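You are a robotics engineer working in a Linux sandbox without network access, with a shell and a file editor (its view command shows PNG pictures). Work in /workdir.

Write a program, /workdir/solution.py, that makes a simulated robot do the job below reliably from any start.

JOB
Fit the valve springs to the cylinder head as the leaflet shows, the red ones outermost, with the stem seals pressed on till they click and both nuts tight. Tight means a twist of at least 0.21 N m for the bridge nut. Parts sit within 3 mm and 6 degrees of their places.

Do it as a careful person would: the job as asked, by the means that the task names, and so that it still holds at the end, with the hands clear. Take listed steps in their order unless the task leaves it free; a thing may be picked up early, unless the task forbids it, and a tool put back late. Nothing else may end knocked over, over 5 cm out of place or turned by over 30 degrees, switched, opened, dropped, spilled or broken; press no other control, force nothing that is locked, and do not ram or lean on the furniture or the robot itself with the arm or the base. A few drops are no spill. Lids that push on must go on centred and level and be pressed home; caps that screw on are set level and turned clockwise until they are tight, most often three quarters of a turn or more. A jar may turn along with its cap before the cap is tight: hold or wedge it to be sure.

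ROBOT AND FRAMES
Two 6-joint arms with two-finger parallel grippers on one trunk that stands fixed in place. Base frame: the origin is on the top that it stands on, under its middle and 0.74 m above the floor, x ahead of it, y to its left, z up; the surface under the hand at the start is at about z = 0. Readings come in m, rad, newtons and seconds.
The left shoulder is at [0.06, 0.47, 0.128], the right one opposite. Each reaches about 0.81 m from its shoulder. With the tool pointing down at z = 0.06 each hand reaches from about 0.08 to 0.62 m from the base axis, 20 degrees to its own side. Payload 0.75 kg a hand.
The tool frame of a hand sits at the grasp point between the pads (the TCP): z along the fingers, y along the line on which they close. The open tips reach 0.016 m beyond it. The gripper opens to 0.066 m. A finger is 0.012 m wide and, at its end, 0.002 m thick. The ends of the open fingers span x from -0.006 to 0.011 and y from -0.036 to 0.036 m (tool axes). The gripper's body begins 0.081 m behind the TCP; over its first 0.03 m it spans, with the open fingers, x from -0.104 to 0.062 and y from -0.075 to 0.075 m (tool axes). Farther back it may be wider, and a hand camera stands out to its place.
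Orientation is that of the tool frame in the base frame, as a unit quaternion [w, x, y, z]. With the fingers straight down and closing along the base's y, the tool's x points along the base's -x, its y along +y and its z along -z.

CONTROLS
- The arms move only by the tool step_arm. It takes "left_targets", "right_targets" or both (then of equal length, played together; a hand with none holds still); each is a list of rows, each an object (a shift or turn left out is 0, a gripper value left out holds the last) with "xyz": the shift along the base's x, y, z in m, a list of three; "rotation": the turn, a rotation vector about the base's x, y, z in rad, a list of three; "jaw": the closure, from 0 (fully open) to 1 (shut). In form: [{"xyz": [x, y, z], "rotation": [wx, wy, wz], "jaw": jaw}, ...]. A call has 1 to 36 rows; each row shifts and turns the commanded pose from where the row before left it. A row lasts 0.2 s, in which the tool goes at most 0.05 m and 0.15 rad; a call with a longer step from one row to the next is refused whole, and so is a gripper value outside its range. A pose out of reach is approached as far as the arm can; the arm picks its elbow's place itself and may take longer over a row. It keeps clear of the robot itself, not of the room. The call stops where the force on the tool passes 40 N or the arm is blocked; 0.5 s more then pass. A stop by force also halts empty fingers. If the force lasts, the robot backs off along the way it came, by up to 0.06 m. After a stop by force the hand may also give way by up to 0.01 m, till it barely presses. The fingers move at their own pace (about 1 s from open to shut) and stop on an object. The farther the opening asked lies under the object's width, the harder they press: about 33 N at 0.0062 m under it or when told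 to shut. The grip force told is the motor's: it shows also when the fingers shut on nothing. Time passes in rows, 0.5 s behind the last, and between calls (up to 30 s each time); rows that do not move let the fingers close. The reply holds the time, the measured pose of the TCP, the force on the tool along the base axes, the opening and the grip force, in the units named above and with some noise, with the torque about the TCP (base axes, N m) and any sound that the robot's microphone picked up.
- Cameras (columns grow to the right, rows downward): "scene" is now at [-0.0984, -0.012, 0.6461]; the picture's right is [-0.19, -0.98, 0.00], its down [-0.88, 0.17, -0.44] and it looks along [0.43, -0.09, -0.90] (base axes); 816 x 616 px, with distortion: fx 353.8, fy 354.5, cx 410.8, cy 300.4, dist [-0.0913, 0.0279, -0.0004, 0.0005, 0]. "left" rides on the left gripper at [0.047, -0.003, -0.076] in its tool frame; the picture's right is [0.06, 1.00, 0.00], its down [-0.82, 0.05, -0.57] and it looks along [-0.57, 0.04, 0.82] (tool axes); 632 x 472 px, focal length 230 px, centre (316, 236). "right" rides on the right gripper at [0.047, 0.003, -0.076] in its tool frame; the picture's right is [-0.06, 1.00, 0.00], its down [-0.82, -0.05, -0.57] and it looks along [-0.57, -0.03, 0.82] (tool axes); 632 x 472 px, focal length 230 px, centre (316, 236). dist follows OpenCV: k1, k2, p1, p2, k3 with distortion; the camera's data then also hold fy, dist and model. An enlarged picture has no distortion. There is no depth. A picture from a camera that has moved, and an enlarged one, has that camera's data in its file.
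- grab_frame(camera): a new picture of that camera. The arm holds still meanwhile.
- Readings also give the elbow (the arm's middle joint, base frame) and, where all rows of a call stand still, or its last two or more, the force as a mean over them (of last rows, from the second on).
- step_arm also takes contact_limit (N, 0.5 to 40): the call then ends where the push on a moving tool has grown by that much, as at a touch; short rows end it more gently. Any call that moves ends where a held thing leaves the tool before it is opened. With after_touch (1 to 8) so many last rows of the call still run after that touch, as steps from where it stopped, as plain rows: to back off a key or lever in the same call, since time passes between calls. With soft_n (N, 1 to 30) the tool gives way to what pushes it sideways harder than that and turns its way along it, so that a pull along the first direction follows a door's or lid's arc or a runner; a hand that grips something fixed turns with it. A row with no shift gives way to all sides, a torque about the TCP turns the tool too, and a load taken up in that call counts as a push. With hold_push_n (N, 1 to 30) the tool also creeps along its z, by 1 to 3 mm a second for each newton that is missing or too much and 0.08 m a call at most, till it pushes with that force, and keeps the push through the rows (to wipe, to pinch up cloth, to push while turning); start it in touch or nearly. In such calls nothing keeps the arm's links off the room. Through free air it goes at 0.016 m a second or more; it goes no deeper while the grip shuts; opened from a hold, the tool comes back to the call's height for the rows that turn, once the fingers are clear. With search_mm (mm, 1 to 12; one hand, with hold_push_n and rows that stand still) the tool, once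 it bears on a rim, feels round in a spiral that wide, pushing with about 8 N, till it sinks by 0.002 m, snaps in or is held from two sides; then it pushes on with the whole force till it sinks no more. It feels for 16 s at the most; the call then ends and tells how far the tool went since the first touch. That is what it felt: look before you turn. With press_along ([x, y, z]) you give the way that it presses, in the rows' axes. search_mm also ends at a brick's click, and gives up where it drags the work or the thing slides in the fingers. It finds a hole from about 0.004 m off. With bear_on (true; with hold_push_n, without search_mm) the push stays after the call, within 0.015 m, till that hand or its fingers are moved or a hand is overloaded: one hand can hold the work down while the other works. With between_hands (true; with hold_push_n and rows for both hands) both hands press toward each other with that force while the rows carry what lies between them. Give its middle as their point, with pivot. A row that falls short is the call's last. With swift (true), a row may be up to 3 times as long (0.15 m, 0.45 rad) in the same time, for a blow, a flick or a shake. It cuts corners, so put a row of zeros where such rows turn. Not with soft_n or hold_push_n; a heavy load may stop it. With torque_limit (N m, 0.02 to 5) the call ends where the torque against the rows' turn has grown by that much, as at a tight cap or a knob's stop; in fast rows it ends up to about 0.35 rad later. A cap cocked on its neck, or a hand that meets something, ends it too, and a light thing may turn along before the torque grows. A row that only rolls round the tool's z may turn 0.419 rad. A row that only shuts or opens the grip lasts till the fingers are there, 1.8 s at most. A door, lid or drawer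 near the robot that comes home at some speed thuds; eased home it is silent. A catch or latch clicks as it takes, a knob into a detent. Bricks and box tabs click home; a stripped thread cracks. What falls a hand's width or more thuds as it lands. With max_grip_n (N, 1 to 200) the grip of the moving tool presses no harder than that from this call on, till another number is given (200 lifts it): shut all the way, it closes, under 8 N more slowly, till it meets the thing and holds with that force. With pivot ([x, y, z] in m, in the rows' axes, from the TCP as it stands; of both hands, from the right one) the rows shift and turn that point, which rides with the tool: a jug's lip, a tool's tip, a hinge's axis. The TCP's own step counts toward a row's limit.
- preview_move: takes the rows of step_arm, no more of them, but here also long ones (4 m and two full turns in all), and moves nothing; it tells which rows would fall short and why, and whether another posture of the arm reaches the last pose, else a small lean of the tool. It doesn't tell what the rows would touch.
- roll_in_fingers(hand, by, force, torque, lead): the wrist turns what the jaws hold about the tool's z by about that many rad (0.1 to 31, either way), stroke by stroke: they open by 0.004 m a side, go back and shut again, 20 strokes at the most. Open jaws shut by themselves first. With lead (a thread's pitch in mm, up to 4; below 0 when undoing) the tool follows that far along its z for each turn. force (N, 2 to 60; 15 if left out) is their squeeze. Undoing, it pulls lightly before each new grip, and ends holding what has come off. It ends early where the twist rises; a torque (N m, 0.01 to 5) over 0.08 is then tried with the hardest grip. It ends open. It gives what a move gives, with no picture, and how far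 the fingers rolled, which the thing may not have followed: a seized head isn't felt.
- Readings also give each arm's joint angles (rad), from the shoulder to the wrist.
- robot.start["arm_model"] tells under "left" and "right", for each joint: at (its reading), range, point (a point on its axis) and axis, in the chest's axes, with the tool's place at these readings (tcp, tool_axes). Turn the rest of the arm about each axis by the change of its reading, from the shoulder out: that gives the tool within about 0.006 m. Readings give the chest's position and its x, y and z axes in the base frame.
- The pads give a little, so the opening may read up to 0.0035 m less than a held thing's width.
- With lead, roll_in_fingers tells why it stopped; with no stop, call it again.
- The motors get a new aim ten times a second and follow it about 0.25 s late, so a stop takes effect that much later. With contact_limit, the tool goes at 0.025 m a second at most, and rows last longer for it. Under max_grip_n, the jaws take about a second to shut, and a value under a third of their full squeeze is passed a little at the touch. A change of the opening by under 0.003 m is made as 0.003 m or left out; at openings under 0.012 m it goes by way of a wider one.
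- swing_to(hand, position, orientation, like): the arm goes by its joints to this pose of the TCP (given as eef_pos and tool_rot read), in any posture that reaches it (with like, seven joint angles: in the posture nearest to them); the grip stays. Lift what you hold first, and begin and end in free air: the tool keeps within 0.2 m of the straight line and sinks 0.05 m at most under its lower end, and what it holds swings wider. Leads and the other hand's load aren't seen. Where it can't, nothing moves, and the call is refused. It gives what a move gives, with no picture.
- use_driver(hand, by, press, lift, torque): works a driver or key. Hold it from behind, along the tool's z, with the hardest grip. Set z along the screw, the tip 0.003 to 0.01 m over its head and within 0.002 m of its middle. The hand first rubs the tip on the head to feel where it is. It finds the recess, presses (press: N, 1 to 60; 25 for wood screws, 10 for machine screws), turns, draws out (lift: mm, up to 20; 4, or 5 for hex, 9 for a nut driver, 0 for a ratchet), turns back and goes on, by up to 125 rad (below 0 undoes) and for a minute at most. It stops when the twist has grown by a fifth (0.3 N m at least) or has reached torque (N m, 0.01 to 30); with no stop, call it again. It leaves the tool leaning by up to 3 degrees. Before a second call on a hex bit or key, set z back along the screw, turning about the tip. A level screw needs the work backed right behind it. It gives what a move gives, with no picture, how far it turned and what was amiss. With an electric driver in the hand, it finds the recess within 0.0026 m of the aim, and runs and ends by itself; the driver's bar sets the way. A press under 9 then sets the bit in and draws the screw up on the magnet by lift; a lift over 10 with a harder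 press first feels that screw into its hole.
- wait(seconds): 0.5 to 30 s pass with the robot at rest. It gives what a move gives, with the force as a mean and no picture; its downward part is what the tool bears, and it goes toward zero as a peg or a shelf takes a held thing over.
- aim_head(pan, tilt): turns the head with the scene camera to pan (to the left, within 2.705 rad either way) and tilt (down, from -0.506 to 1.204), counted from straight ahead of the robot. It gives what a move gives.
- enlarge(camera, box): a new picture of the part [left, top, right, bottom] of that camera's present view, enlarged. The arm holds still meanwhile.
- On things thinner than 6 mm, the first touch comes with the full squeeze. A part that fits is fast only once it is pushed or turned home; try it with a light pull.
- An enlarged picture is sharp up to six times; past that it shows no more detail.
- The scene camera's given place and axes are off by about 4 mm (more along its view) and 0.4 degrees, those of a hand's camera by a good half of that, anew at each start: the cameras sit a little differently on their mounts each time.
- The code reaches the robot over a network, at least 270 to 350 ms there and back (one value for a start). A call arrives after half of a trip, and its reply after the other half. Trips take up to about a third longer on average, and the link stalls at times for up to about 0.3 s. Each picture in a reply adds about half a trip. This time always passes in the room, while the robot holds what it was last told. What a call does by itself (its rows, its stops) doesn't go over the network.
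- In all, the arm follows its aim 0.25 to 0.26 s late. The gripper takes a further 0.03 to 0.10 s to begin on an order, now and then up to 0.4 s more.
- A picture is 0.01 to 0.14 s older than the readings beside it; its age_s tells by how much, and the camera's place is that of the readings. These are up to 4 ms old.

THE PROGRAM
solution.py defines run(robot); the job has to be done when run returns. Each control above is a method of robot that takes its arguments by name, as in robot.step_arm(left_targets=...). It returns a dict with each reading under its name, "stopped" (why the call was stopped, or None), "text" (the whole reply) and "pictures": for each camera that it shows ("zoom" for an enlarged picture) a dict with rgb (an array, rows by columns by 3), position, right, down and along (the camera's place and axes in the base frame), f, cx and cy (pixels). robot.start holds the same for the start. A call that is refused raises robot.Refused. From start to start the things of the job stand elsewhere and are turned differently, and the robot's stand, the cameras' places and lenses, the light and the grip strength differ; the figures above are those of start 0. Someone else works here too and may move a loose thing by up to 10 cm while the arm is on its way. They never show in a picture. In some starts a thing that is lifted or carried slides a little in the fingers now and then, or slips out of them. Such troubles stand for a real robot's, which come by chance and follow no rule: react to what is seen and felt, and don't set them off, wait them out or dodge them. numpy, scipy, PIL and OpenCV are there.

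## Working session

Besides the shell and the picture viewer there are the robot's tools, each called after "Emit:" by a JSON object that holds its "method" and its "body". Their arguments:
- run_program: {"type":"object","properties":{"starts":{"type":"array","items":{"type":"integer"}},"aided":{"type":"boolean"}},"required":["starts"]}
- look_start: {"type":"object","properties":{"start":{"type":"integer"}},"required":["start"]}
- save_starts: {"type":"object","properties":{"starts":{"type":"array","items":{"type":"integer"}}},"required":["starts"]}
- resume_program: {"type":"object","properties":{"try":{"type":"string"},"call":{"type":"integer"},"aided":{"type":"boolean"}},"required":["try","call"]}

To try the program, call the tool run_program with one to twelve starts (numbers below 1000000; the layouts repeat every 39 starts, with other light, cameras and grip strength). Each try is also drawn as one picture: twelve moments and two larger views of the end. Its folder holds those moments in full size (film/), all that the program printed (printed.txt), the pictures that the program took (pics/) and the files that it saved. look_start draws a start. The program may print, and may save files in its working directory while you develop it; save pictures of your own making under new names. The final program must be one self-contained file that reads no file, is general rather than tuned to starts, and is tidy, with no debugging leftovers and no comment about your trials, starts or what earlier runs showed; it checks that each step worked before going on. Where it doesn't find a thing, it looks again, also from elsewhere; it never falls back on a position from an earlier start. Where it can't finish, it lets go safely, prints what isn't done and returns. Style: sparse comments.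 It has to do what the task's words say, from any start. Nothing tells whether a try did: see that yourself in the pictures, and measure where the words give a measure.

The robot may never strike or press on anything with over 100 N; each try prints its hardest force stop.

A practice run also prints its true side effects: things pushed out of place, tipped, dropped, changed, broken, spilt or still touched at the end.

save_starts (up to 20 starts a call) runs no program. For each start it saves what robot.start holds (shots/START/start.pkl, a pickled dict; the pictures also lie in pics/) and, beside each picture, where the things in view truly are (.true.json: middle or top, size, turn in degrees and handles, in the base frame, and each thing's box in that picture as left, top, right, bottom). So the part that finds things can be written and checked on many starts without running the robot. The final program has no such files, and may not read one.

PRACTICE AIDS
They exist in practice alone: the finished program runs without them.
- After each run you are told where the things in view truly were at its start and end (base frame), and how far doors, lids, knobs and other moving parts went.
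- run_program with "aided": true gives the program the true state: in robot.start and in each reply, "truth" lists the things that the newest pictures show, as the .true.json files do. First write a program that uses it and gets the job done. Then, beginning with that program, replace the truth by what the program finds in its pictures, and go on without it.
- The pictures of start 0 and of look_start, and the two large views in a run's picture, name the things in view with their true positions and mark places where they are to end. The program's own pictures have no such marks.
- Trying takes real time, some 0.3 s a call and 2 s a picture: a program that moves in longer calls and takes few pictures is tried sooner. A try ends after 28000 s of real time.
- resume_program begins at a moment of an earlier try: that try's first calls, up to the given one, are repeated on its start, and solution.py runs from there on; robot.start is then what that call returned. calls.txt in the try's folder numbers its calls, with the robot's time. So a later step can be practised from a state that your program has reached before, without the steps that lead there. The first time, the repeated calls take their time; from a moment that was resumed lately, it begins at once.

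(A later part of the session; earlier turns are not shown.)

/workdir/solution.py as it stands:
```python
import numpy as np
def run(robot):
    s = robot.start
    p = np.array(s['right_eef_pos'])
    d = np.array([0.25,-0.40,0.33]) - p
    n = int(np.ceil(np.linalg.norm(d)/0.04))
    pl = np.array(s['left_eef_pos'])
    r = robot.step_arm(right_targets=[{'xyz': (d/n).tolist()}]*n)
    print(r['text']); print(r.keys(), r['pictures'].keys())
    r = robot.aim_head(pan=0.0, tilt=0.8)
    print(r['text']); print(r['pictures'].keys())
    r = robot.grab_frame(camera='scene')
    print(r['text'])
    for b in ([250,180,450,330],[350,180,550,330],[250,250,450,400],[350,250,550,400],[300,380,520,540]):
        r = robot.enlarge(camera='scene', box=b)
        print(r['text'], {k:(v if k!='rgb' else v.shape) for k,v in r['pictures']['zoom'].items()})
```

```bash
cd /workdir; ls -R runs/003_start0; cat runs/003_start0/printed.txt | head -40; cat runs/003_start0/calls.txt
```

```text
runs/003_start0:
calls.txt
film
film.png
pics
printed.txt
solution.py

runs/003_start0/film:
00_0s.png
01_0s.png
02_0s.png
03_5s.png
04_5s.png
05_5s.png
06_5s.png
07_5s.png
08_5s.png
09_7s.png
10_7s.png
11_7s.png

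runs/003_start0/pics:
000_left.json
000_left.png
000_right.json
000_right.png
000_scene.json
000_scene.png
003_scene.json
003_scene.png
004_zoom.json
004_zoom.png
005_zoom.json
005_zoom.png
006_zoom.json
006_zoom.png
007_zoom.json
007_zoom.png
008_zoom.json
008_zoom.png
clock: 2.7
left_eef_pos: [0.3013, 0.3365, 0.3633]
left_tool_rot: [-0.006, 0.002, 1.0, 0.003]
left_wrist_force: [-0.3, -0.7, 0.6]
left_torque: [0.03, 0.05, -0.03]
left_grip_width: 0.066
left_grip_force: 0.0
left_joint angles: [0.504, -0.169, 0.0, 1.295, 0.002, 2.032, 0.501]
left_elbow: [0.0669, 0.4657, 0.4341]
right_eef_pos: [0.2507, -0.3984, 0.3382]
right_tool_rot: [-0.004, -0.003, 1.0, -0.001]
right_wrist_force: [1.3, 1.6, 2.4]
right_torque: [0.03, -0.04, -0.08]
right_grip_width: 0.066
right_grip_force: 0.2
right_joint angles: [0.358, -0.436, 0.0, 1.621, 0.0, 1.963, 0.351]
right_elbow: [-0.008, -0.496, 0.4248]
right joints allow a turn about the tool's z of: [2.618, -3.316]
chest position: [0.0, -0.0, 0.1279]
chest axes: [[1.0, 0.0, 0.0], [0.0, 1.0, 0.0], [0.0, 0.0, 1.0]]
head pan, tilt: [-0.194, 1.114]
dict_keys(['stopped', 'text', 'clock', 'left_eef_pos', 'left_tool_rot', 'left_wrist_force', 'left_torque', 'left_grip_width', 'left_grip_force', 'left_joint angles', 'left_elbow', 'right_eef_pos', 'right_tool_rot', 'right_wrist_force', 'right_torque', 'right_grip_width', 'right_grip_force', 'right_joint angles', 'right_elbow', "right joints allow a turn about the tool's z of", 'chest position', 'chest axes', 'head pan, tilt', 'truth', 'pictures']) dict_keys([])
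clock: 4.2
left_eef_pos: [0.3013, 0.3365, 0.3632]
left_tool_rot: [-0.006, 0.002, 1.0, 0.003]
left_wrist_force: [2.1, -0.5, 1.1]
left_torque: [0.05, -0.01, 0.01]
left_grip_width: 0.066
left_grip_force: 0.0
left_joint angles: [0.504, -0.171, 0.0, 1.295, 0.002, 2.032, 0.501]
left_elbow: [0.0669, 0.4657, 0.4341]
right_eef_pos: [0.2505, -0.3991, 0.3384]
right_tool_rot: [-0.004, -0.004, 1.0, -0.001]
right_wrist_force: [2.0, 1.4, 2.9]
right_torque: [-0.01, -0.06, -0.09]
right_grip_width: 0.066
right_grip_force: 0.0
right_joint angles: [0.354, -0.436, 0.0, 1.621, 0.002, 1.965, 0.346]
right_elbow: [-0.0081, -0.4949, 0.425]
chest position: [0.0, -0.0, 0.1279]
1 2.7 s step_arm
2 4.2 s aim_head
3 4.5 s grab_frame
4 5.0 s enlarge
5 5.6 s enlarge
6 6.1 s enlarge
7 6.6 s enlarge
8 7.0 s enlarge
```

View /workdir/runs/003_start0/film.png

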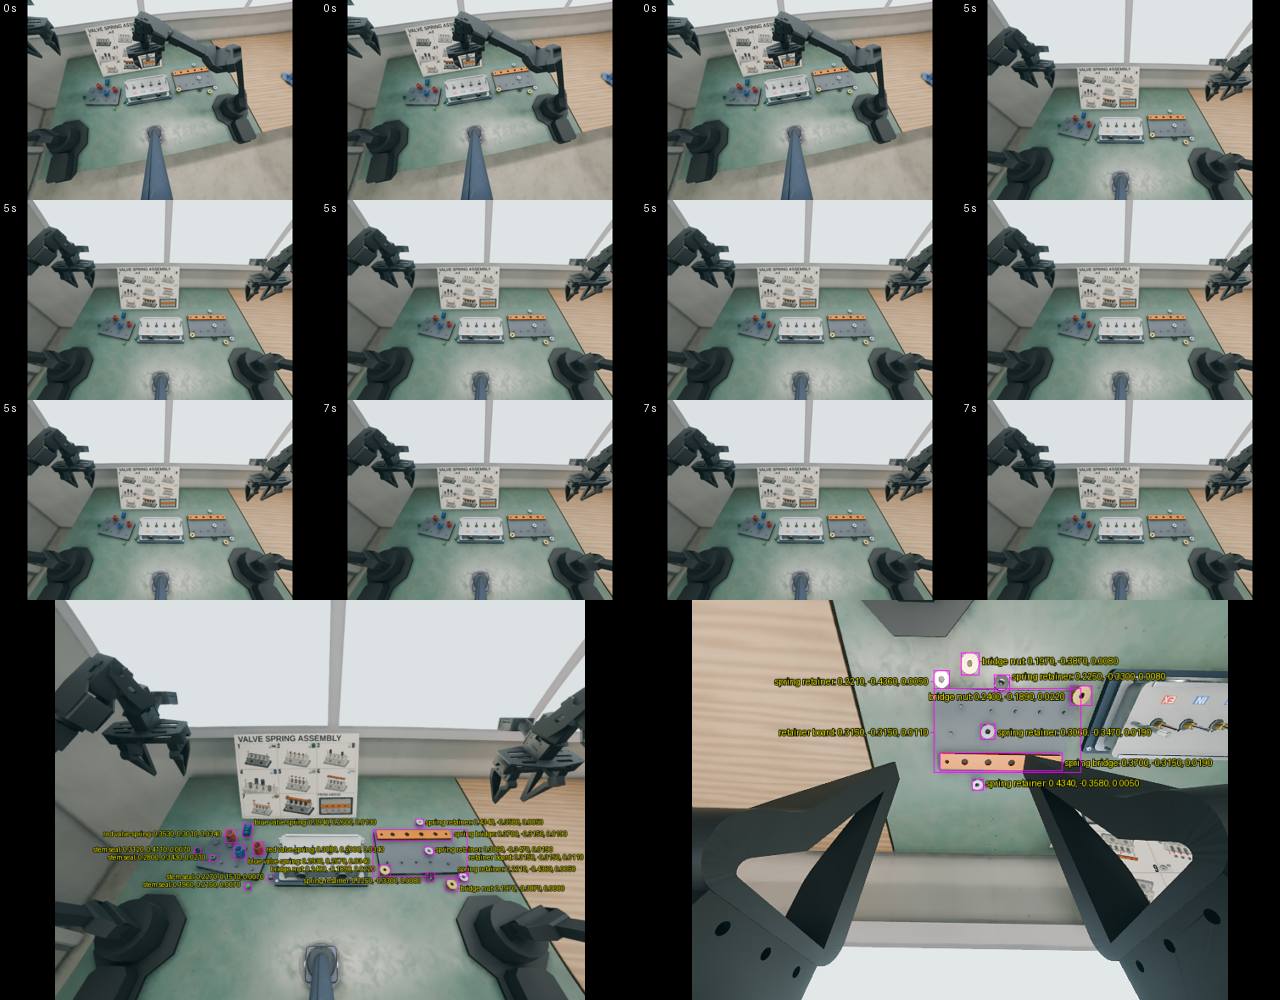

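View /workdir/runs/003_start0/pics/004_zoom.png

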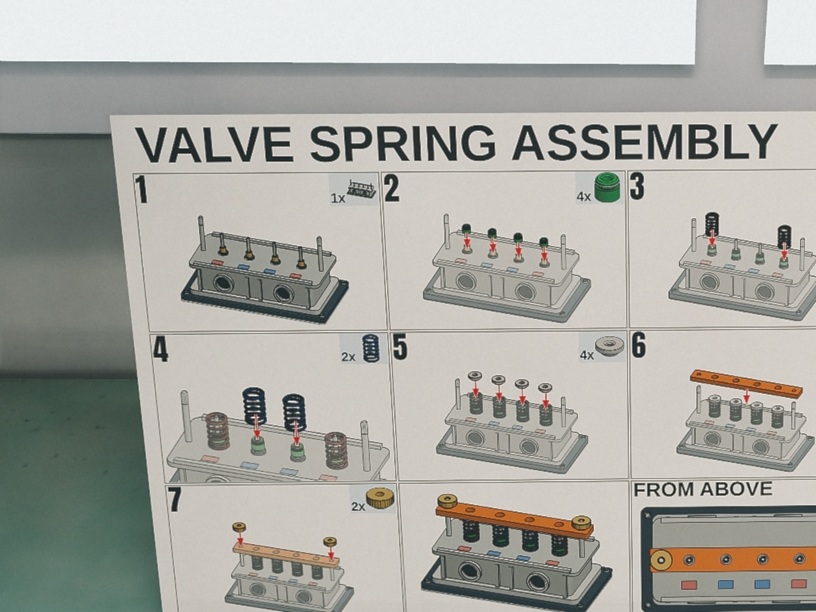

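View /workdir/runs/003_start0/pics/006_zoom.png

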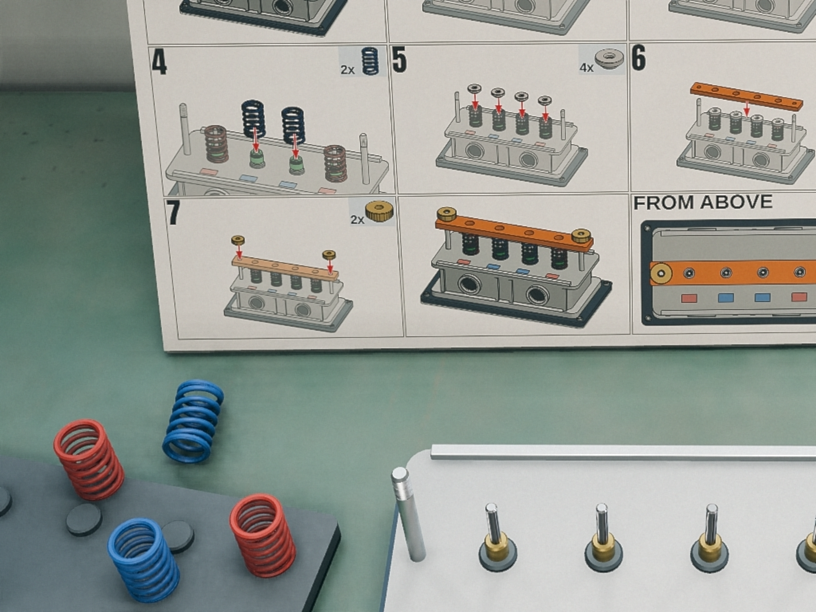

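```bash
cd /workdir; mkdir -p tmp; python3 - <<'E'
import cv2, numpy as np, json, pickle, collections
for k,rng in enumerate([range(1,13),range(13,25)]):
    ims=[cv2.resize(cv2.imread(f'shots/{s}/pics/000_scene.png'),(408,308),interpolation=cv2.INTER_AREA) for s in rng]
    cv2.imwrite(f'tmp/m{k}.png',np.vstack([np.hstack(ims[i*4:i*4+4]) for i in range(3)]))
C=collections.defaultdict(list); P=collections.defaultdict(list)
for s in range(39):
    T={}
    for c in ['scene','left','right']:
        for t in json.load(open(f'/workdir/shots/{s}/pics/000_{c}.true.json'))['things']:
            T[(t['name'],tuple(t['centre']))]=t
    st=pickle.load(open(f'shots/{s}/start.pkl','rb'))
    for t in T.values():
        C[t['name']].append(t['tilt']); P[t['name']].append(t['centre'])
    b=[t for t in T.values() if t['name']=='spring bridge']
    o=[(t['name'],t['centre'],t['yaw'],t['size']) for t in T.values() if t['name'] in('twin head','retainer board','spring board','valve spring leaflet')]
    print(s,[(t['centre'],t['yaw'],t['tilt']) for t in b],o, st['chest position'], st['pictures']['left']['f'])
for n in C:
    print(n,sorted(collections.Counter(C[n]).items()), np.min(P[n],0),np.max(P[n],0))
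E
```

```text
0 [([0.37, -0.315, 0.019], -90.0, 0)] [('twin head', [0.275, 0.0, 0.071], -90.0, [0.28, 0.15, 0.141])] [0.0, -0.0, 0.1279] 230.3
1 [([0.424, -0.335, 0.019], -90.0, 0)] [('twin head', [0.325, -0.05, 0.071], -90.0, [0.28, 0.15, 0.141])] [-0.0001, -0.0001, 0.1281] 230.3
2 [([0.451, -0.493, 0.015], -98.0, 41)] [('twin head', [0.325, -0.05, 0.071], -90.0, [0.28, 0.15, 0.141])] [-0.0001, 0.0002, 0.1281] 230.3
3 [([0.411, -0.369, 0.015], -78.0, 14)] [('retainer board', [0.315, -0.315, 0.011], -90.0, [0.27, 0.16, 0.022])] [-0.0, 0.0002, 0.128] 230.3
4 [([0.479, -0.354, 0.016], -4.0, 5)] [('retainer board', [0.365, -0.265, 0.011], -90.0, [0.27, 0.16, 0.022])] [-0.0, -0.0002, 0.1279] 230.3
5 [([0.425, -0.453, 0.016], -172.0, 5)] [('twin head', [0.275, -0.05, 0.071], -90.0, [0.28, 0.15, 0.141])] [-0.0001, 0.0, 0.1279] 230.3
6 [([0.415, -0.372, 0.017], 84.0, 17)] [('retainer board', [0.326, -0.358, 0.011], -87.0, [0.27, 0.16, 0.022])] [0.0001, -0.0002, 0.128] 230.3
7 [([0.416, -0.457, 0.019], -85.0, 0)] [('twin head', [0.325, -0.05, 0.071], -90.0, [0.28, 0.15, 0.141])] [0.0001, 0.0001, 0.1281] 230.3
8 [([0.32, -0.365, 0.019], -90.0, 0)] [('valve spring leaflet', [0.523, -0.06, 0.133], -89.0, [0.42, 0.193, 0.265])] [-0.0001, -0.0, 0.128] 230.3
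9 [([0.41, -0.348, 0.019], -87.0, 0)] [('twin head', [0.325, -0.05, 0.071], -90.0, [0.28, 0.15, 0.141])] [-0.0001, -0.0002, 0.128] 230.3
10 [([0.315, -0.281, 0.019], -90.0, 0)] [('retainer board', [0.26, -0.281, 0.011], -90.0, [0.27, 0.16, 0.022])] [-0.0001, 0.0003, 0.128] 230.3
11 [([0.382, -0.179, 0.016], -168.0, 5)] [('retainer board', [0.265, -0.265, 0.011], -90.0, [0.27, 0.16, 0.022])] [-0.0, 0.0, 0.1281] 230.3
12 [([0.42, -0.365, 0.019], -90.0, 0)] [('twin head', [0.325, -0.05, 0.071], -90.0, [0.28, 0.15, 0.141])] [0.0002, -0.0001, 0.128] 230.3
13 [([0.476, -0.422, 0.015], 64.0, 8)] [('twin head', [0.325, -0.05, 0.071], -90.0, [0.28, 0.15, 0.141])] [0.0, -0.0001, 0.1281] 230.3
14 [([0.415, -0.401, 0.019], -88.0, 0)] [('retainer board', [0.365, -0.315, 0.011], -90.0, [0.27, 0.16, 0.022])] [-0.0001, 0.0001, 0.128] 230.3
15 [([0.399, -0.406, 0.019], -93.0, 0)] [('retainer board', [0.344, -0.403, 0.011], -93.0, [0.27, 0.16, 0.022])] [0.0002, -0.0001, 0.1279] 230.3
16 [([0.412, -0.363, 0.019], -95.0, 0)] [('spring board', [0.34, 0.24, 0.01], -90.0, [0.21, 0.12, 0.019])] [-0.0, -0.0, 0.1281] 230.3
17 [([0.367, -0.399, 0.017], -2.0, 5)] [('retainer board', [0.265, -0.365, 0.011], -90.0, [0.27, 0.16, 0.022])] [-0.0001, -0.0001, 0.128] 230.3
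18 [([0.317, -0.328, 0.019], -91.0, 0)] [('twin head', [0.225, 0.0, 0.071], -90.0, [0.28, 0.15, 0.141])] [0.0, -0.0001, 0.1279] 230.3
19 [([0.42, -0.365, 0.019], -90.0, 0)] [('twin head', [0.325, -0.05, 0.071], -90.0, [0.28, 0.15, 0.141])] [-0.0, 0.0, 0.128] 230.3
20 [([0.421, -0.47, 0.017], 101.0, 18)] [('twin head', [0.275, -0.05, 0.071], -90.0, [0.28, 0.15, 0.141])] [0.0001, 0.0001, 0.1279] 230.3
21 [([0.48, -0.418, 0.015], -74.0, 9)] [('retainer board', [0.375, -0.373, 0.011], -93.0, [0.27, 0.16, 0.022])] [0.0001, 0.0002, 0.1281] 230.3
22 [([0.42, -0.365, 0.019], -90.0, 0)] [('twin head', [0.325, -0.05, 0.071], -90.0, [0.28, 0.15, 0.141])] [0.0001, -0.0001, 0.128] 230.3
23 [([0.37, -0.265, 0.019], -90.0, 0)] [('retainer board', [0.315, -0.265, 0.011], -90.0, [0.27, 0.16, 0.022])] [0.0, 0.0, 0.128] 230.3
24 [([0.317, -0.342, 0.019], -90.0, 0)] [('retainer board', [0.262, -0.342, 0.011], -90.0, [0.27, 0.16, 0.022])] [0.0, 0.0001, 0.1278] 230.3
25 [([0.483, -0.396, 0.005], -93.0, 0)] [('twin head', [0.325, -0.05, 0.071], -90.0, [0.28, 0.15, 0.141])] [0.0, 0.0, 0.1279] 230.3
26 [([0.397, -0.389, 0.017], 82.0, 24)] [('twin head', [0.275, -0.05, 0.071], -90.0, [0.28, 0.15, 0.141])] [-0.0001, -0.0, 0.128] 230.3
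27 [([0.469, -0.27, 0.005], 91.0, 0)] [('retainer board', [0.358, -0.311, 0.011], -92.0, [0.27, 0.16, 0.022])] [0.0001, 0.0001, 0.128] 230.3
28 [([0.353, -0.344, 0.016], 11.0, 5)] [('valve spring leaflet', [0.511, -0.021, 0.133], -86.0, [0.42, 0.193, 0.265])] [-0.0, -0.0, 0.128] 230.3
29 [([0.388, -0.288, 0.019], -96.0, 0)] [('retainer board', [0.333, -0.282, 0.011], -96.0, [0.27, 0.16, 0.022])] [0.0, -0.0002, 0.128] 230.3
30 [([0.37, -0.365, 0.019], -90.0, 0)] [('retainer board', [0.315, -0.365, 0.011], -90.0, [0.27, 0.16, 0.022])] [0.0002, 0.0002, 0.128] 230.3
31 [([0.43, -0.493, 0.019], -63.0, 0)] [('twin head', [0.325, -0.05, 0.071], -90.0, [0.28, 0.15, 0.141])] [0.0003, -0.0, 0.128] 230.3
32 [([0.457, -0.185, 0.016], -84.0, 28)] [('spring board', [0.34, 0.34, 0.01], -90.0, [0.21, 0.12, 0.019])] [-0.0, 0.0001, 0.1279] 230.3
33 [([0.37, -0.365, 0.019], -90.0, 0)] [('twin head', [0.275, -0.05, 0.071], -90.0, [0.28, 0.15, 0.141])] [-0.0, 0.0, 0.128] 230.3
34 [([0.42, -0.365, 0.019], -90.0, 0)] [('spring board', [0.34, 0.24, 0.01], -90.0, [0.21, 0.12, 0.019])] [-0.0003, -0.0001, 0.1281] 230.3
35 [([0.395, -0.364, 0.019], -89.0, 0)] [('twin head', [0.325, -0.05, 0.071], -90.0, [0.28, 0.15, 0.141])] [0.0, 0.0001, 0.1281] 230.3
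36 [([0.37, -0.365, 0.019], -90.0, 0)] [('twin head', [0.275, -0.05, 0.071], -90.0, [0.28, 0.15, 0.141])] [0.0001, 0.0001, 0.1281] 230.3
37 [([0.451, -0.446, 0.018], -60.0, 9)] [('twin head', [0.325, -0.05, 0.071], -90.0, [0.28, 0.15, 0.141])] [0.0001, 0.0001, 0.1279] 230.3
38 [([0.42, -0.365, 0.019], -90.0, 0)] [('spring board', [0.34, 0.236, 0.01], -91.0, [0.21, 0.12, 0.019])] [0.0, 0.0001, 0.1281] 230.3
red valve spring [(0, 51), (66, 1), (67, 1), (68, 2), (90, 23)] [0.141 0.106 0.013] [0.438 0.482 0.034]
spring retainer [(0, 122), (3, 2), (5, 1), (19, 1), (28, 2), (31, 8), (32, 10), (33, 1), (37, 1), (60, 1), (64, 1), (65, 1), (70, 2), (72, 2), (180, 1)] [ 0.149 -0.514  0.005] [ 0.481 -0.13   0.02 ]
blue valve spring [(0, 49), (67, 1), (90, 28)] [0.167 0.111 0.013] [0.439 0.418 0.034]
spring bridge [(0, 25), (5, 5), (8, 1), (9, 2), (14, 1), (17, 1), (18, 1), (24, 1), (28, 1), (41, 1)] [ 0.315 -0.493  0.005] [ 0.483 -0.179  0.019]
stem seal [(0, 123), (90, 13), (92, 1), (180, 19)] [0.166 0.101 0.007] [0.441 0.488 0.021]
bridge nut [(0, 58), (23, 1), (24, 1), (26, 1), (28, 2), (29, 1), (30, 1), (31, 1), (32, 2), (38, 1), (61, 2), (63, 1), (65, 1), (90, 3), (180, 2)] [ 0.142 -0.512  0.008] [ 0.483 -0.189  0.022]
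twin head [(0, 19)] [ 0.225 -0.05   0.071] [0.325 0.    0.071]
retainer board [(0, 14)] [ 0.26  -0.403  0.011] [ 0.375 -0.265  0.011]
valve spring leaflet [(0, 2)] [ 0.511 -0.06   0.133] [ 0.523 -0.021  0.133]
spring board [(0, 4)] [0.34  0.236 0.01 ] [0.34 0.34 0.01]
```

View /workdir/tmp/m0.png

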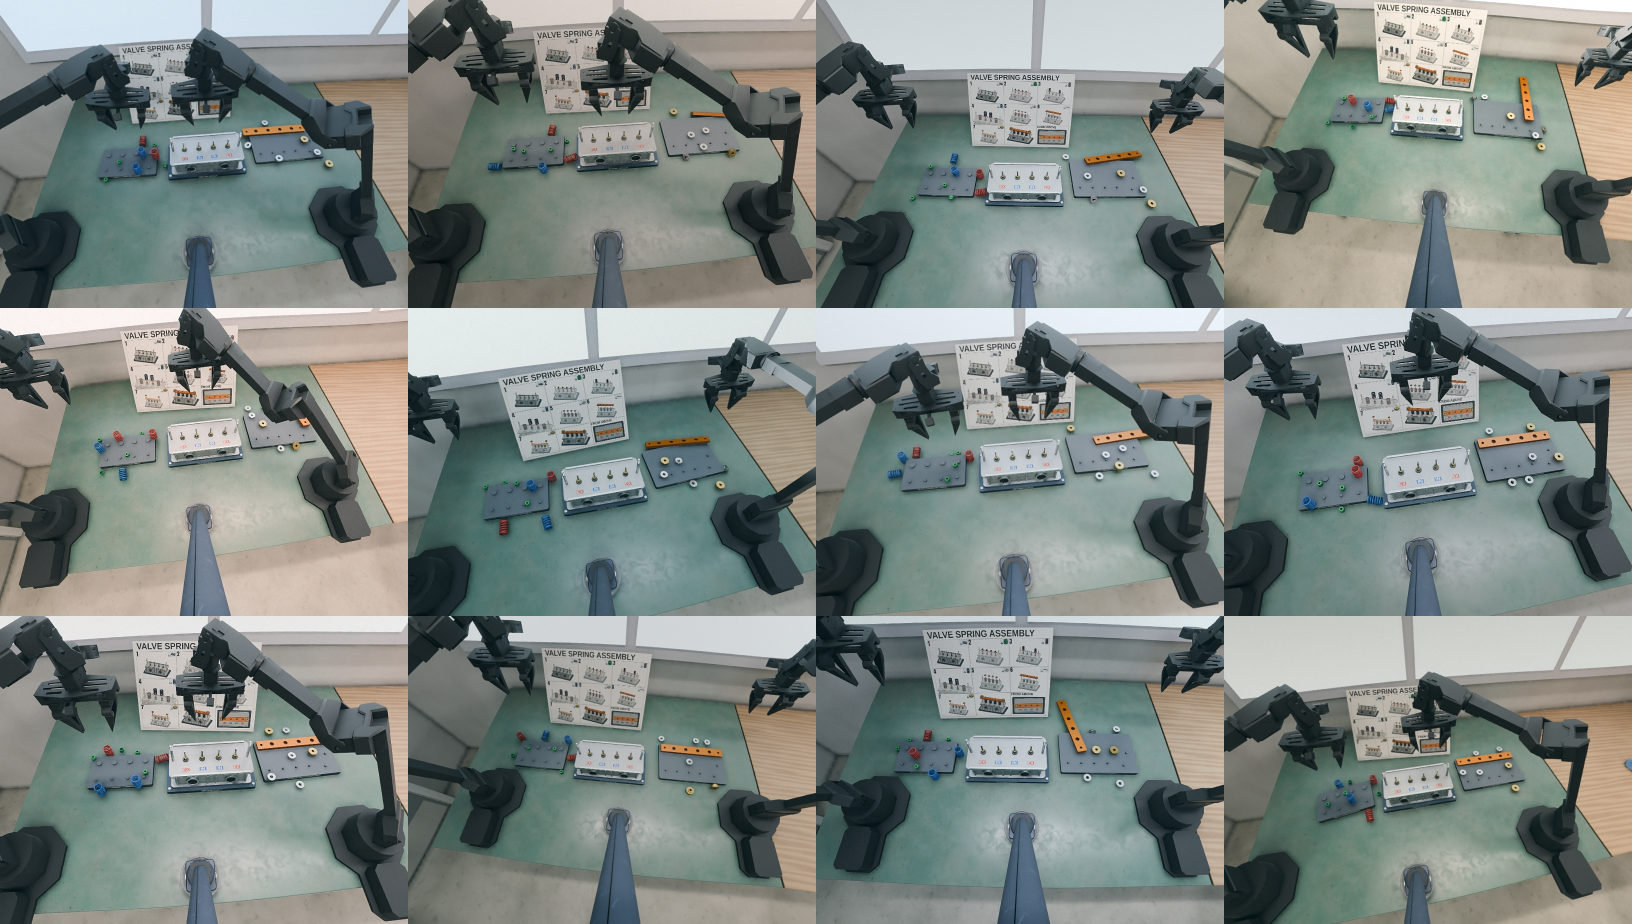

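```bash
cd /workdir; mkdir -p src; cat > src/dev0.py <<'E'
import numpy as np, pickle, cv2, time
from scipy.spatial.transform import Rotation as Rot
DOWN=np.array([[-1.,0,0],[0,1,0],[0,0,-1]])
def rv(v): return Rot.from_rotvec(v).as_matrix()
def qm(q): return Rot.from_quat([q[1],q[2],q[3],q[0]]).as_matrix()
class Dev:
    def __init__(s,robot):
        s.r=robot; s.last=robot.start; s.log=[]
    def pose(s,h): return np.array(s.last[h+'_eef_pos']), qm(s.last[h+'_tool_rot'])
    def go(s,h,p,R=DOWN,jaw=None,n_fix=1,step=0.04,**kw):
        for k in range(1+n_fix):
            p0,R0=s.pose(h)
            d=np.array(p)-p0; w=Rot.from_matrix(R@R0.T).as_rotvec()
            n=int(max(1,np.ceil(np.linalg.norm(d)/step),np.ceil(np.linalg.norm(w)/0.13)))
            row={'xyz':(d/n).tolist(),'rotation':(w/n).tolist()}
            if jaw is not None: row['jaw']=jaw
            s.last=s.r.step_arm(**{h+'_targets':[row]*n},**kw)
            p1,R1=s.pose(h)
            print('go',h,k,np.round((p1-p)*1000,1),np.round(np.degrees(Rot.from_matrix(R1@R.T).as_rotvec()),1),s.last['stopped'],s.last[h+'_wrist_force'],s.last['clock'])
    def pic(s,cam,box=None):
        r=s.r.grab_frame(camera=cam) if box is None else s.r.enlarge(camera=cam,box=[float(b) for b in box])
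        p=list(r['pictures'].values())[0]
        return p
    def zoom_at(s,cam,p,P,k=4):
        q=np.array(P)-p['position']; z=q@p['along']
        u=p['cx']+p['f']*(q@p['right'])/z; v=p['cy']+p['f']*(q@p['down'])/z
        H,W=p['rgb'].shape[:2]; w=W/k/2; h=H/k/2
        u=np.clip(u,w,W-w); v=np.clip(v,h,H-h)
        return s.pic(cam,[u-w,v-h,u+w,v+h])
E
cat src/dev0.py - > solution.py <<'E'
def run(robot):
    d=Dev(robot)
    robot.aim_head(pan=0.0,tilt=0.9)
    d.go('right',[0.30,0.0,0.20],n_fix=2)
    p=d.pic('right')
    for y in (-0.11,-0.04,0.04,0.11):
        d.zoom_at('right',p,[0.275,y,0.11],3)
    s=d.pic('scene')
    d.zoom_at('scene',s,[0.3,0,0.28],3)
    d.go('right',[0.30,0.0,0.25],rv([0,0,np.pi/2])@DOWN)
    d.zoom_at('scene',s,[0.3,0,0.33],2.5)
    d.go('right',[0.25,-0.1,0.25],rv([np.pi/2,0,0])@rv([0,0,np.pi/2])@DOWN)
    d.zoom_at('scene',s,[0.25,-0.18,0.25],2.5)
    d.go('right',[0.26,-0.33,0.2])
    d.go('right',[0.26,-0.33,0.09])
    p=d.pic('right')
    for P in ([0.225,-0.33,0.008],[0.306,-0.347,0.019],[0.197,-0.387,0.008],[0.221,-0.436,0.005]):
        d.zoom_at('right',p,P,4)
    d.go('left',[0.25,0.19,0.2])
    d.go('left',[0.24,0.21,0.08])
    p=d.pic('left')
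    for P in ([0.196,0.216,0.007],[0.227,0.151,0.007],[0.293,0.257,0.034]):
        d.zoom_at('left',p,P,5)
    d.go('left',[0.32,0.37,0.12])
    d.go('left',[0.32,0.37,0.07])
    p=d.pic('left')
    for P in ([0.28,0.343,0.021],[0.312,0.411,0.007]):
        d.zoom_at('left',p,P,6)
E
```

```text
(no output)
```

Emit:
{"method": "run_program", "body": {"starts": [0], "aided": true}}

```text
start 0: the program ran to its end; ended at 43 s after 41 calls; force stops 0; side effects: none; picture: runs/004_start0/film.png
truly, at the start (base frame, m): red valve spring middle [0.353, 0.301, 0.034], turned 160.0 degrees; spring retainer middle [0.306, -0.347, 0.019], turned -149.0 degrees; blue valve spring middle [0.293, 0.257, 0.034], turned 153.0 degrees; spring retainer middle [0.225, -0.33, 0.008], turned 178.0 degrees; blue valve spring middle [0.394, 0.26, 0.013], turned 91.0 degrees; spring retainer middle [0.221, -0.436, 0.005], turned -91.0 degrees; red valve spring middle [0.308, 0.2, 0.034], turned -101.0 degrees; spring retainer middle [0.434, -0.358, 0.005], turned -41.0 degrees; spring bridge middle [0.37, -0.315, 0.019], turned -90.0 degrees; stem seal middle [0.227, 0.151, 0.007], turned 96.0 degrees; stem seal middle [0.28, 0.343, 0.021], turned 0.0 degrees; stem seal middle [0.312, 0.411, 0.007], turned -84.0 degrees; stem seal middle [0.196, 0.216, 0.007], turned 39.0 degrees; bridge nut middle [0.24, -0.189, 0.022], turned -25.0 degrees; bridge nut middle [0.197, -0.387, 0.008], turned 21.0 degrees; twin head middle [0.275, 0.0, 0.071], turned -90.0 degrees
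truly, at the end (base frame, m): red valve spring middle [0.353, 0.301, 0.034], turned 160.0 degrees; spring retainer middle [0.306, -0.347, 0.019], turned -149.0 degrees; blue valve spring middle [0.293, 0.257, 0.034], turned 153.0 degrees; spring retainer middle [0.225, -0.33, 0.008], turned 178.0 degrees; blue valve spring middle [0.394, 0.26, 0.013], turned 91.0 degrees; spring retainer middle [0.221, -0.436, 0.005], turned -91.0 degrees; red valve spring middle [0.308, 0.2, 0.034], turned -101.0 degrees; spring retainer middle [0.434, -0.358, 0.005], turned -41.0 degrees; spring bridge middle [0.37, -0.315, 0.019], turned -90.0 degrees; stem seal middle [0.227, 0.151, 0.007], turned 96.0 degrees; stem seal middle [0.28, 0.343, 0.021], turned 0.0 degrees; stem seal middle [0.312, 0.411, 0.007], turned -84.0 degrees; stem seal middle [0.196, 0.216, 0.007], turned 39.0 degrees; bridge nut middle [0.24, -0.189, 0.022], turned -25.0 degrees; bridge nut middle [0.197, -0.387, 0.008], turned 21.0 degrees; retainer board middle [0.315, -0.315, 0.011], turned -90.0 degrees
go right 0 [-2.6 -2.   3.3] [-0.3  0.2  0.6] None [-3.2, -7.5, -1.6] 2.7
go right 1 [ 0.1  2.8 -0.7] [ 0.6 -0.3  0.2] None [1.6, 2.9, 2.1] 3.7
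go right 2 [-0.6 -0.2 -3.5] [-0.3  0.  -0.2] None [1.9, 3.2, 1.5] 4.8
go right 0 [ -1.2  -0.5 -31. ] [ -0.8   1.2 -40.5] None [2.2, 4.3, 0.8] 10.7
go right 1 [ -2.3  -3.6 -18.1] [  0.1   1.2 -33.8] None [-0.5, 1.0, 0.2] 11.9
go right 0 [-0.4  0.1  4.3] [0.4 0.2 0.6] None [0.6, 0.6, 1.8] 16.1
go right 1 [ 0.9 -1.4  0.9] [ 0.5  0.2 -0.2] None [0.3, 0.1, 1.3] 17.2
go right 0 [-1.6  1.3 -2. ] [-0.9  0.2  1.1] None [-2.6, -0.9, -2.8] 22.0
go right 1 [ 0.  -0.6 -1.3] [-0.5  0.6 -0.2] None [-0.1, 0.8, -1.6] 23.0
go right 0 [1.7 1.1 5.3] [ 0.8 -1.  -0.2] None [-0.4, 0.8, 0.8] 24.4
go right 1 [ 0.  -0.8 -0.8] [ 0.   0.1 -0.2] None [-1.3, 0.2, 1.5] 25.7
go left 0 [-3.4  3.5  3. ] [ 0.2 -0.2 -0.1] None [0.9, -0.7, 1.2] 30.2
go left 1 [-1.3  0.5 -4. ] [0.5 0.1 0.1] None [-0.4, 1.5, -1.5] 31.4
go left 0 [ 3.3 -2.4  5.9] [-0.6 -0.6  0.1] None [-0.4, -0.5, 2.3] 32.8
go left 1 [-0.4  0.9 -1.5] [-0.2  0.1  0.2] None [-0.2, 0.4, 0.3] 33.9
go left 0 [-6.2 -0.2 -8. ] [0.3 1.4 0. ] None [0.2, 0.5, -3.0] 37.7
go left 1 [-0.5 -0.5 -0.8] [0.1 0.3 0. ] None [-0.2, -0.8, -2.7] 38.7
go left 0 [ 4.4 -2.3  9.3] [-0.5 -1.3  0. ] None [1.3, 0.5, 1.8] 40.0
go left 1 [ 0.4 -0.3 -1.3] [ 0.  -0.3 -0.1] None [0.3, -0.7, 1.8] 41.1
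```

```bash
cd /workdir; cat > mont.py <<'E'
import sys,cv2,numpy as np,glob,os
def mont(files,out,cols=2,w=632):
    ims=[]
    for f in files:
        im=cv2.imread(f) if isinstance(f,str) else f
        h=int(w*0.75)
        s=min(w/im.shape[1],h/im.shape[0]); im2=cv2.resize(im,None,fx=s,fy=s,interpolation=cv2.INTER_AREA if s<1 else cv2.INTER_CUBIC)
        c=np.zeros((h,w,3),np.uint8); c[:im2.shape[0],:im2.shape[1]]=im2[:h,:w]
        if isinstance(f,str): cv2.putText(c,os.path.basename(f)[:-4],(4,14),0,0.5,(0,255,255),1)
        ims.append(c)
    while len(ims)%cols: ims.append(ims[0]*0)
    cv2.imwrite(out,np.vstack([np.hstack(ims[i:i+cols]) for i in range(0,len(ims),cols)]))
if __name__=='__main__':
    run=glob.glob('runs/%s*'%sys.argv[1])[0]; cols=int(sys.argv[2]); w=int(sys.argv[3])
    fs=[]
    for a in sys.argv[4:]:
        if '-' in a:
            lo,hi=map(int,a.split('-')); fs+=[f for f in sorted(glob.glob(run+'/pics/*.png'),key=lambda f:int(os.path.basename(f).split('_')[0])) if lo<=int(os.path.basename(f).split('_')[0])<=hi]
        else: fs+=glob.glob(run+'/pics/%03d_*.png'%int(a))
    mont(fs,'tmp/m.png',cols,w)
E
ls runs/004*/pics/*.png; python3 mont.py 004 2 632 5-8
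```

```text
runs/004_start0/pics/000_left.png
runs/004_start0/pics/000_right.png
runs/004_start0/pics/000_scene.png
runs/004_start0/pics/005_right.png
runs/004_start0/pics/007_zoom.png
runs/004_start0/pics/008_zoom.png
runs/004_start0/pics/009_zoom.png
runs/004_start0/pics/010_zoom.png
runs/004_start0/pics/011_scene.png
runs/004_start0/pics/012_zoom.png
runs/004_start0/pics/015_zoom.png
runs/004_start0/pics/019_zoom.png
runs/004_start0/pics/025_right.png
runs/004_start0/pics/026_zoom.png
runs/004_start0/pics/027_zoom.png
runs/004_start0/pics/029_zoom.png
runs/004_start0/pics/030_zoom.png
runs/004_start0/pics/036_left.png
runs/004_start0/pics/037_zoom.png
runs/004_start0/pics/038_zoom.png
runs/004_start0/pics/039_zoom.png
runs/004_start0/pics/045_left.png
runs/004_start0/pics/046_zoom.png
runs/004_start0/pics/047_zoom.png
```

View /workdir/tmp/m.png

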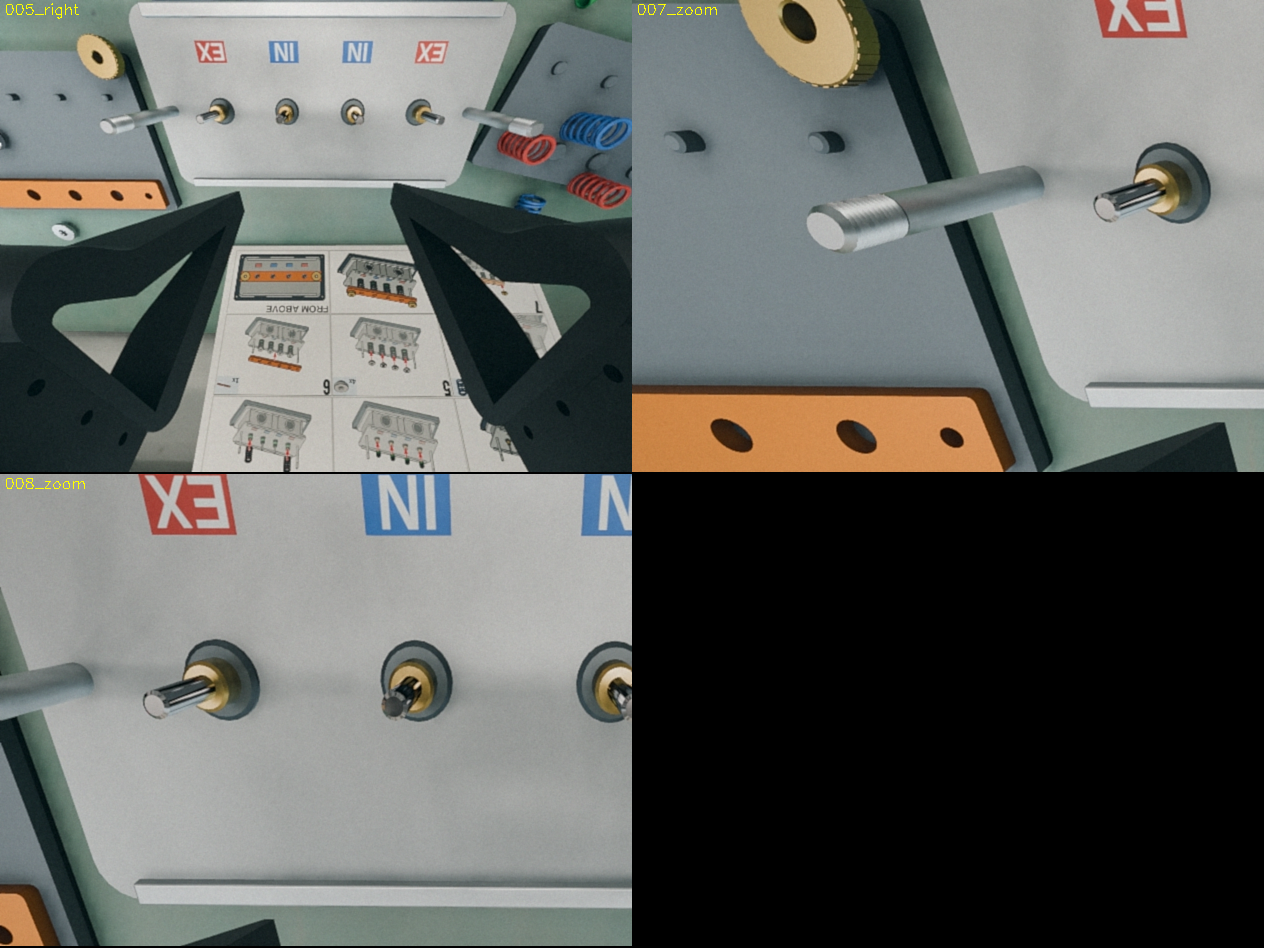

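```bash
cd /workdir; python3 mont.py 004 2 700 11 12 15 19; cp tmp/m.png tmp/m1.png; python3 mont.py 004 3 600 25-30 36; cp tmp/m.png tmp/m2.png;  python3 mont.py 004 3 600 37-47
```

```text
(no output)
```

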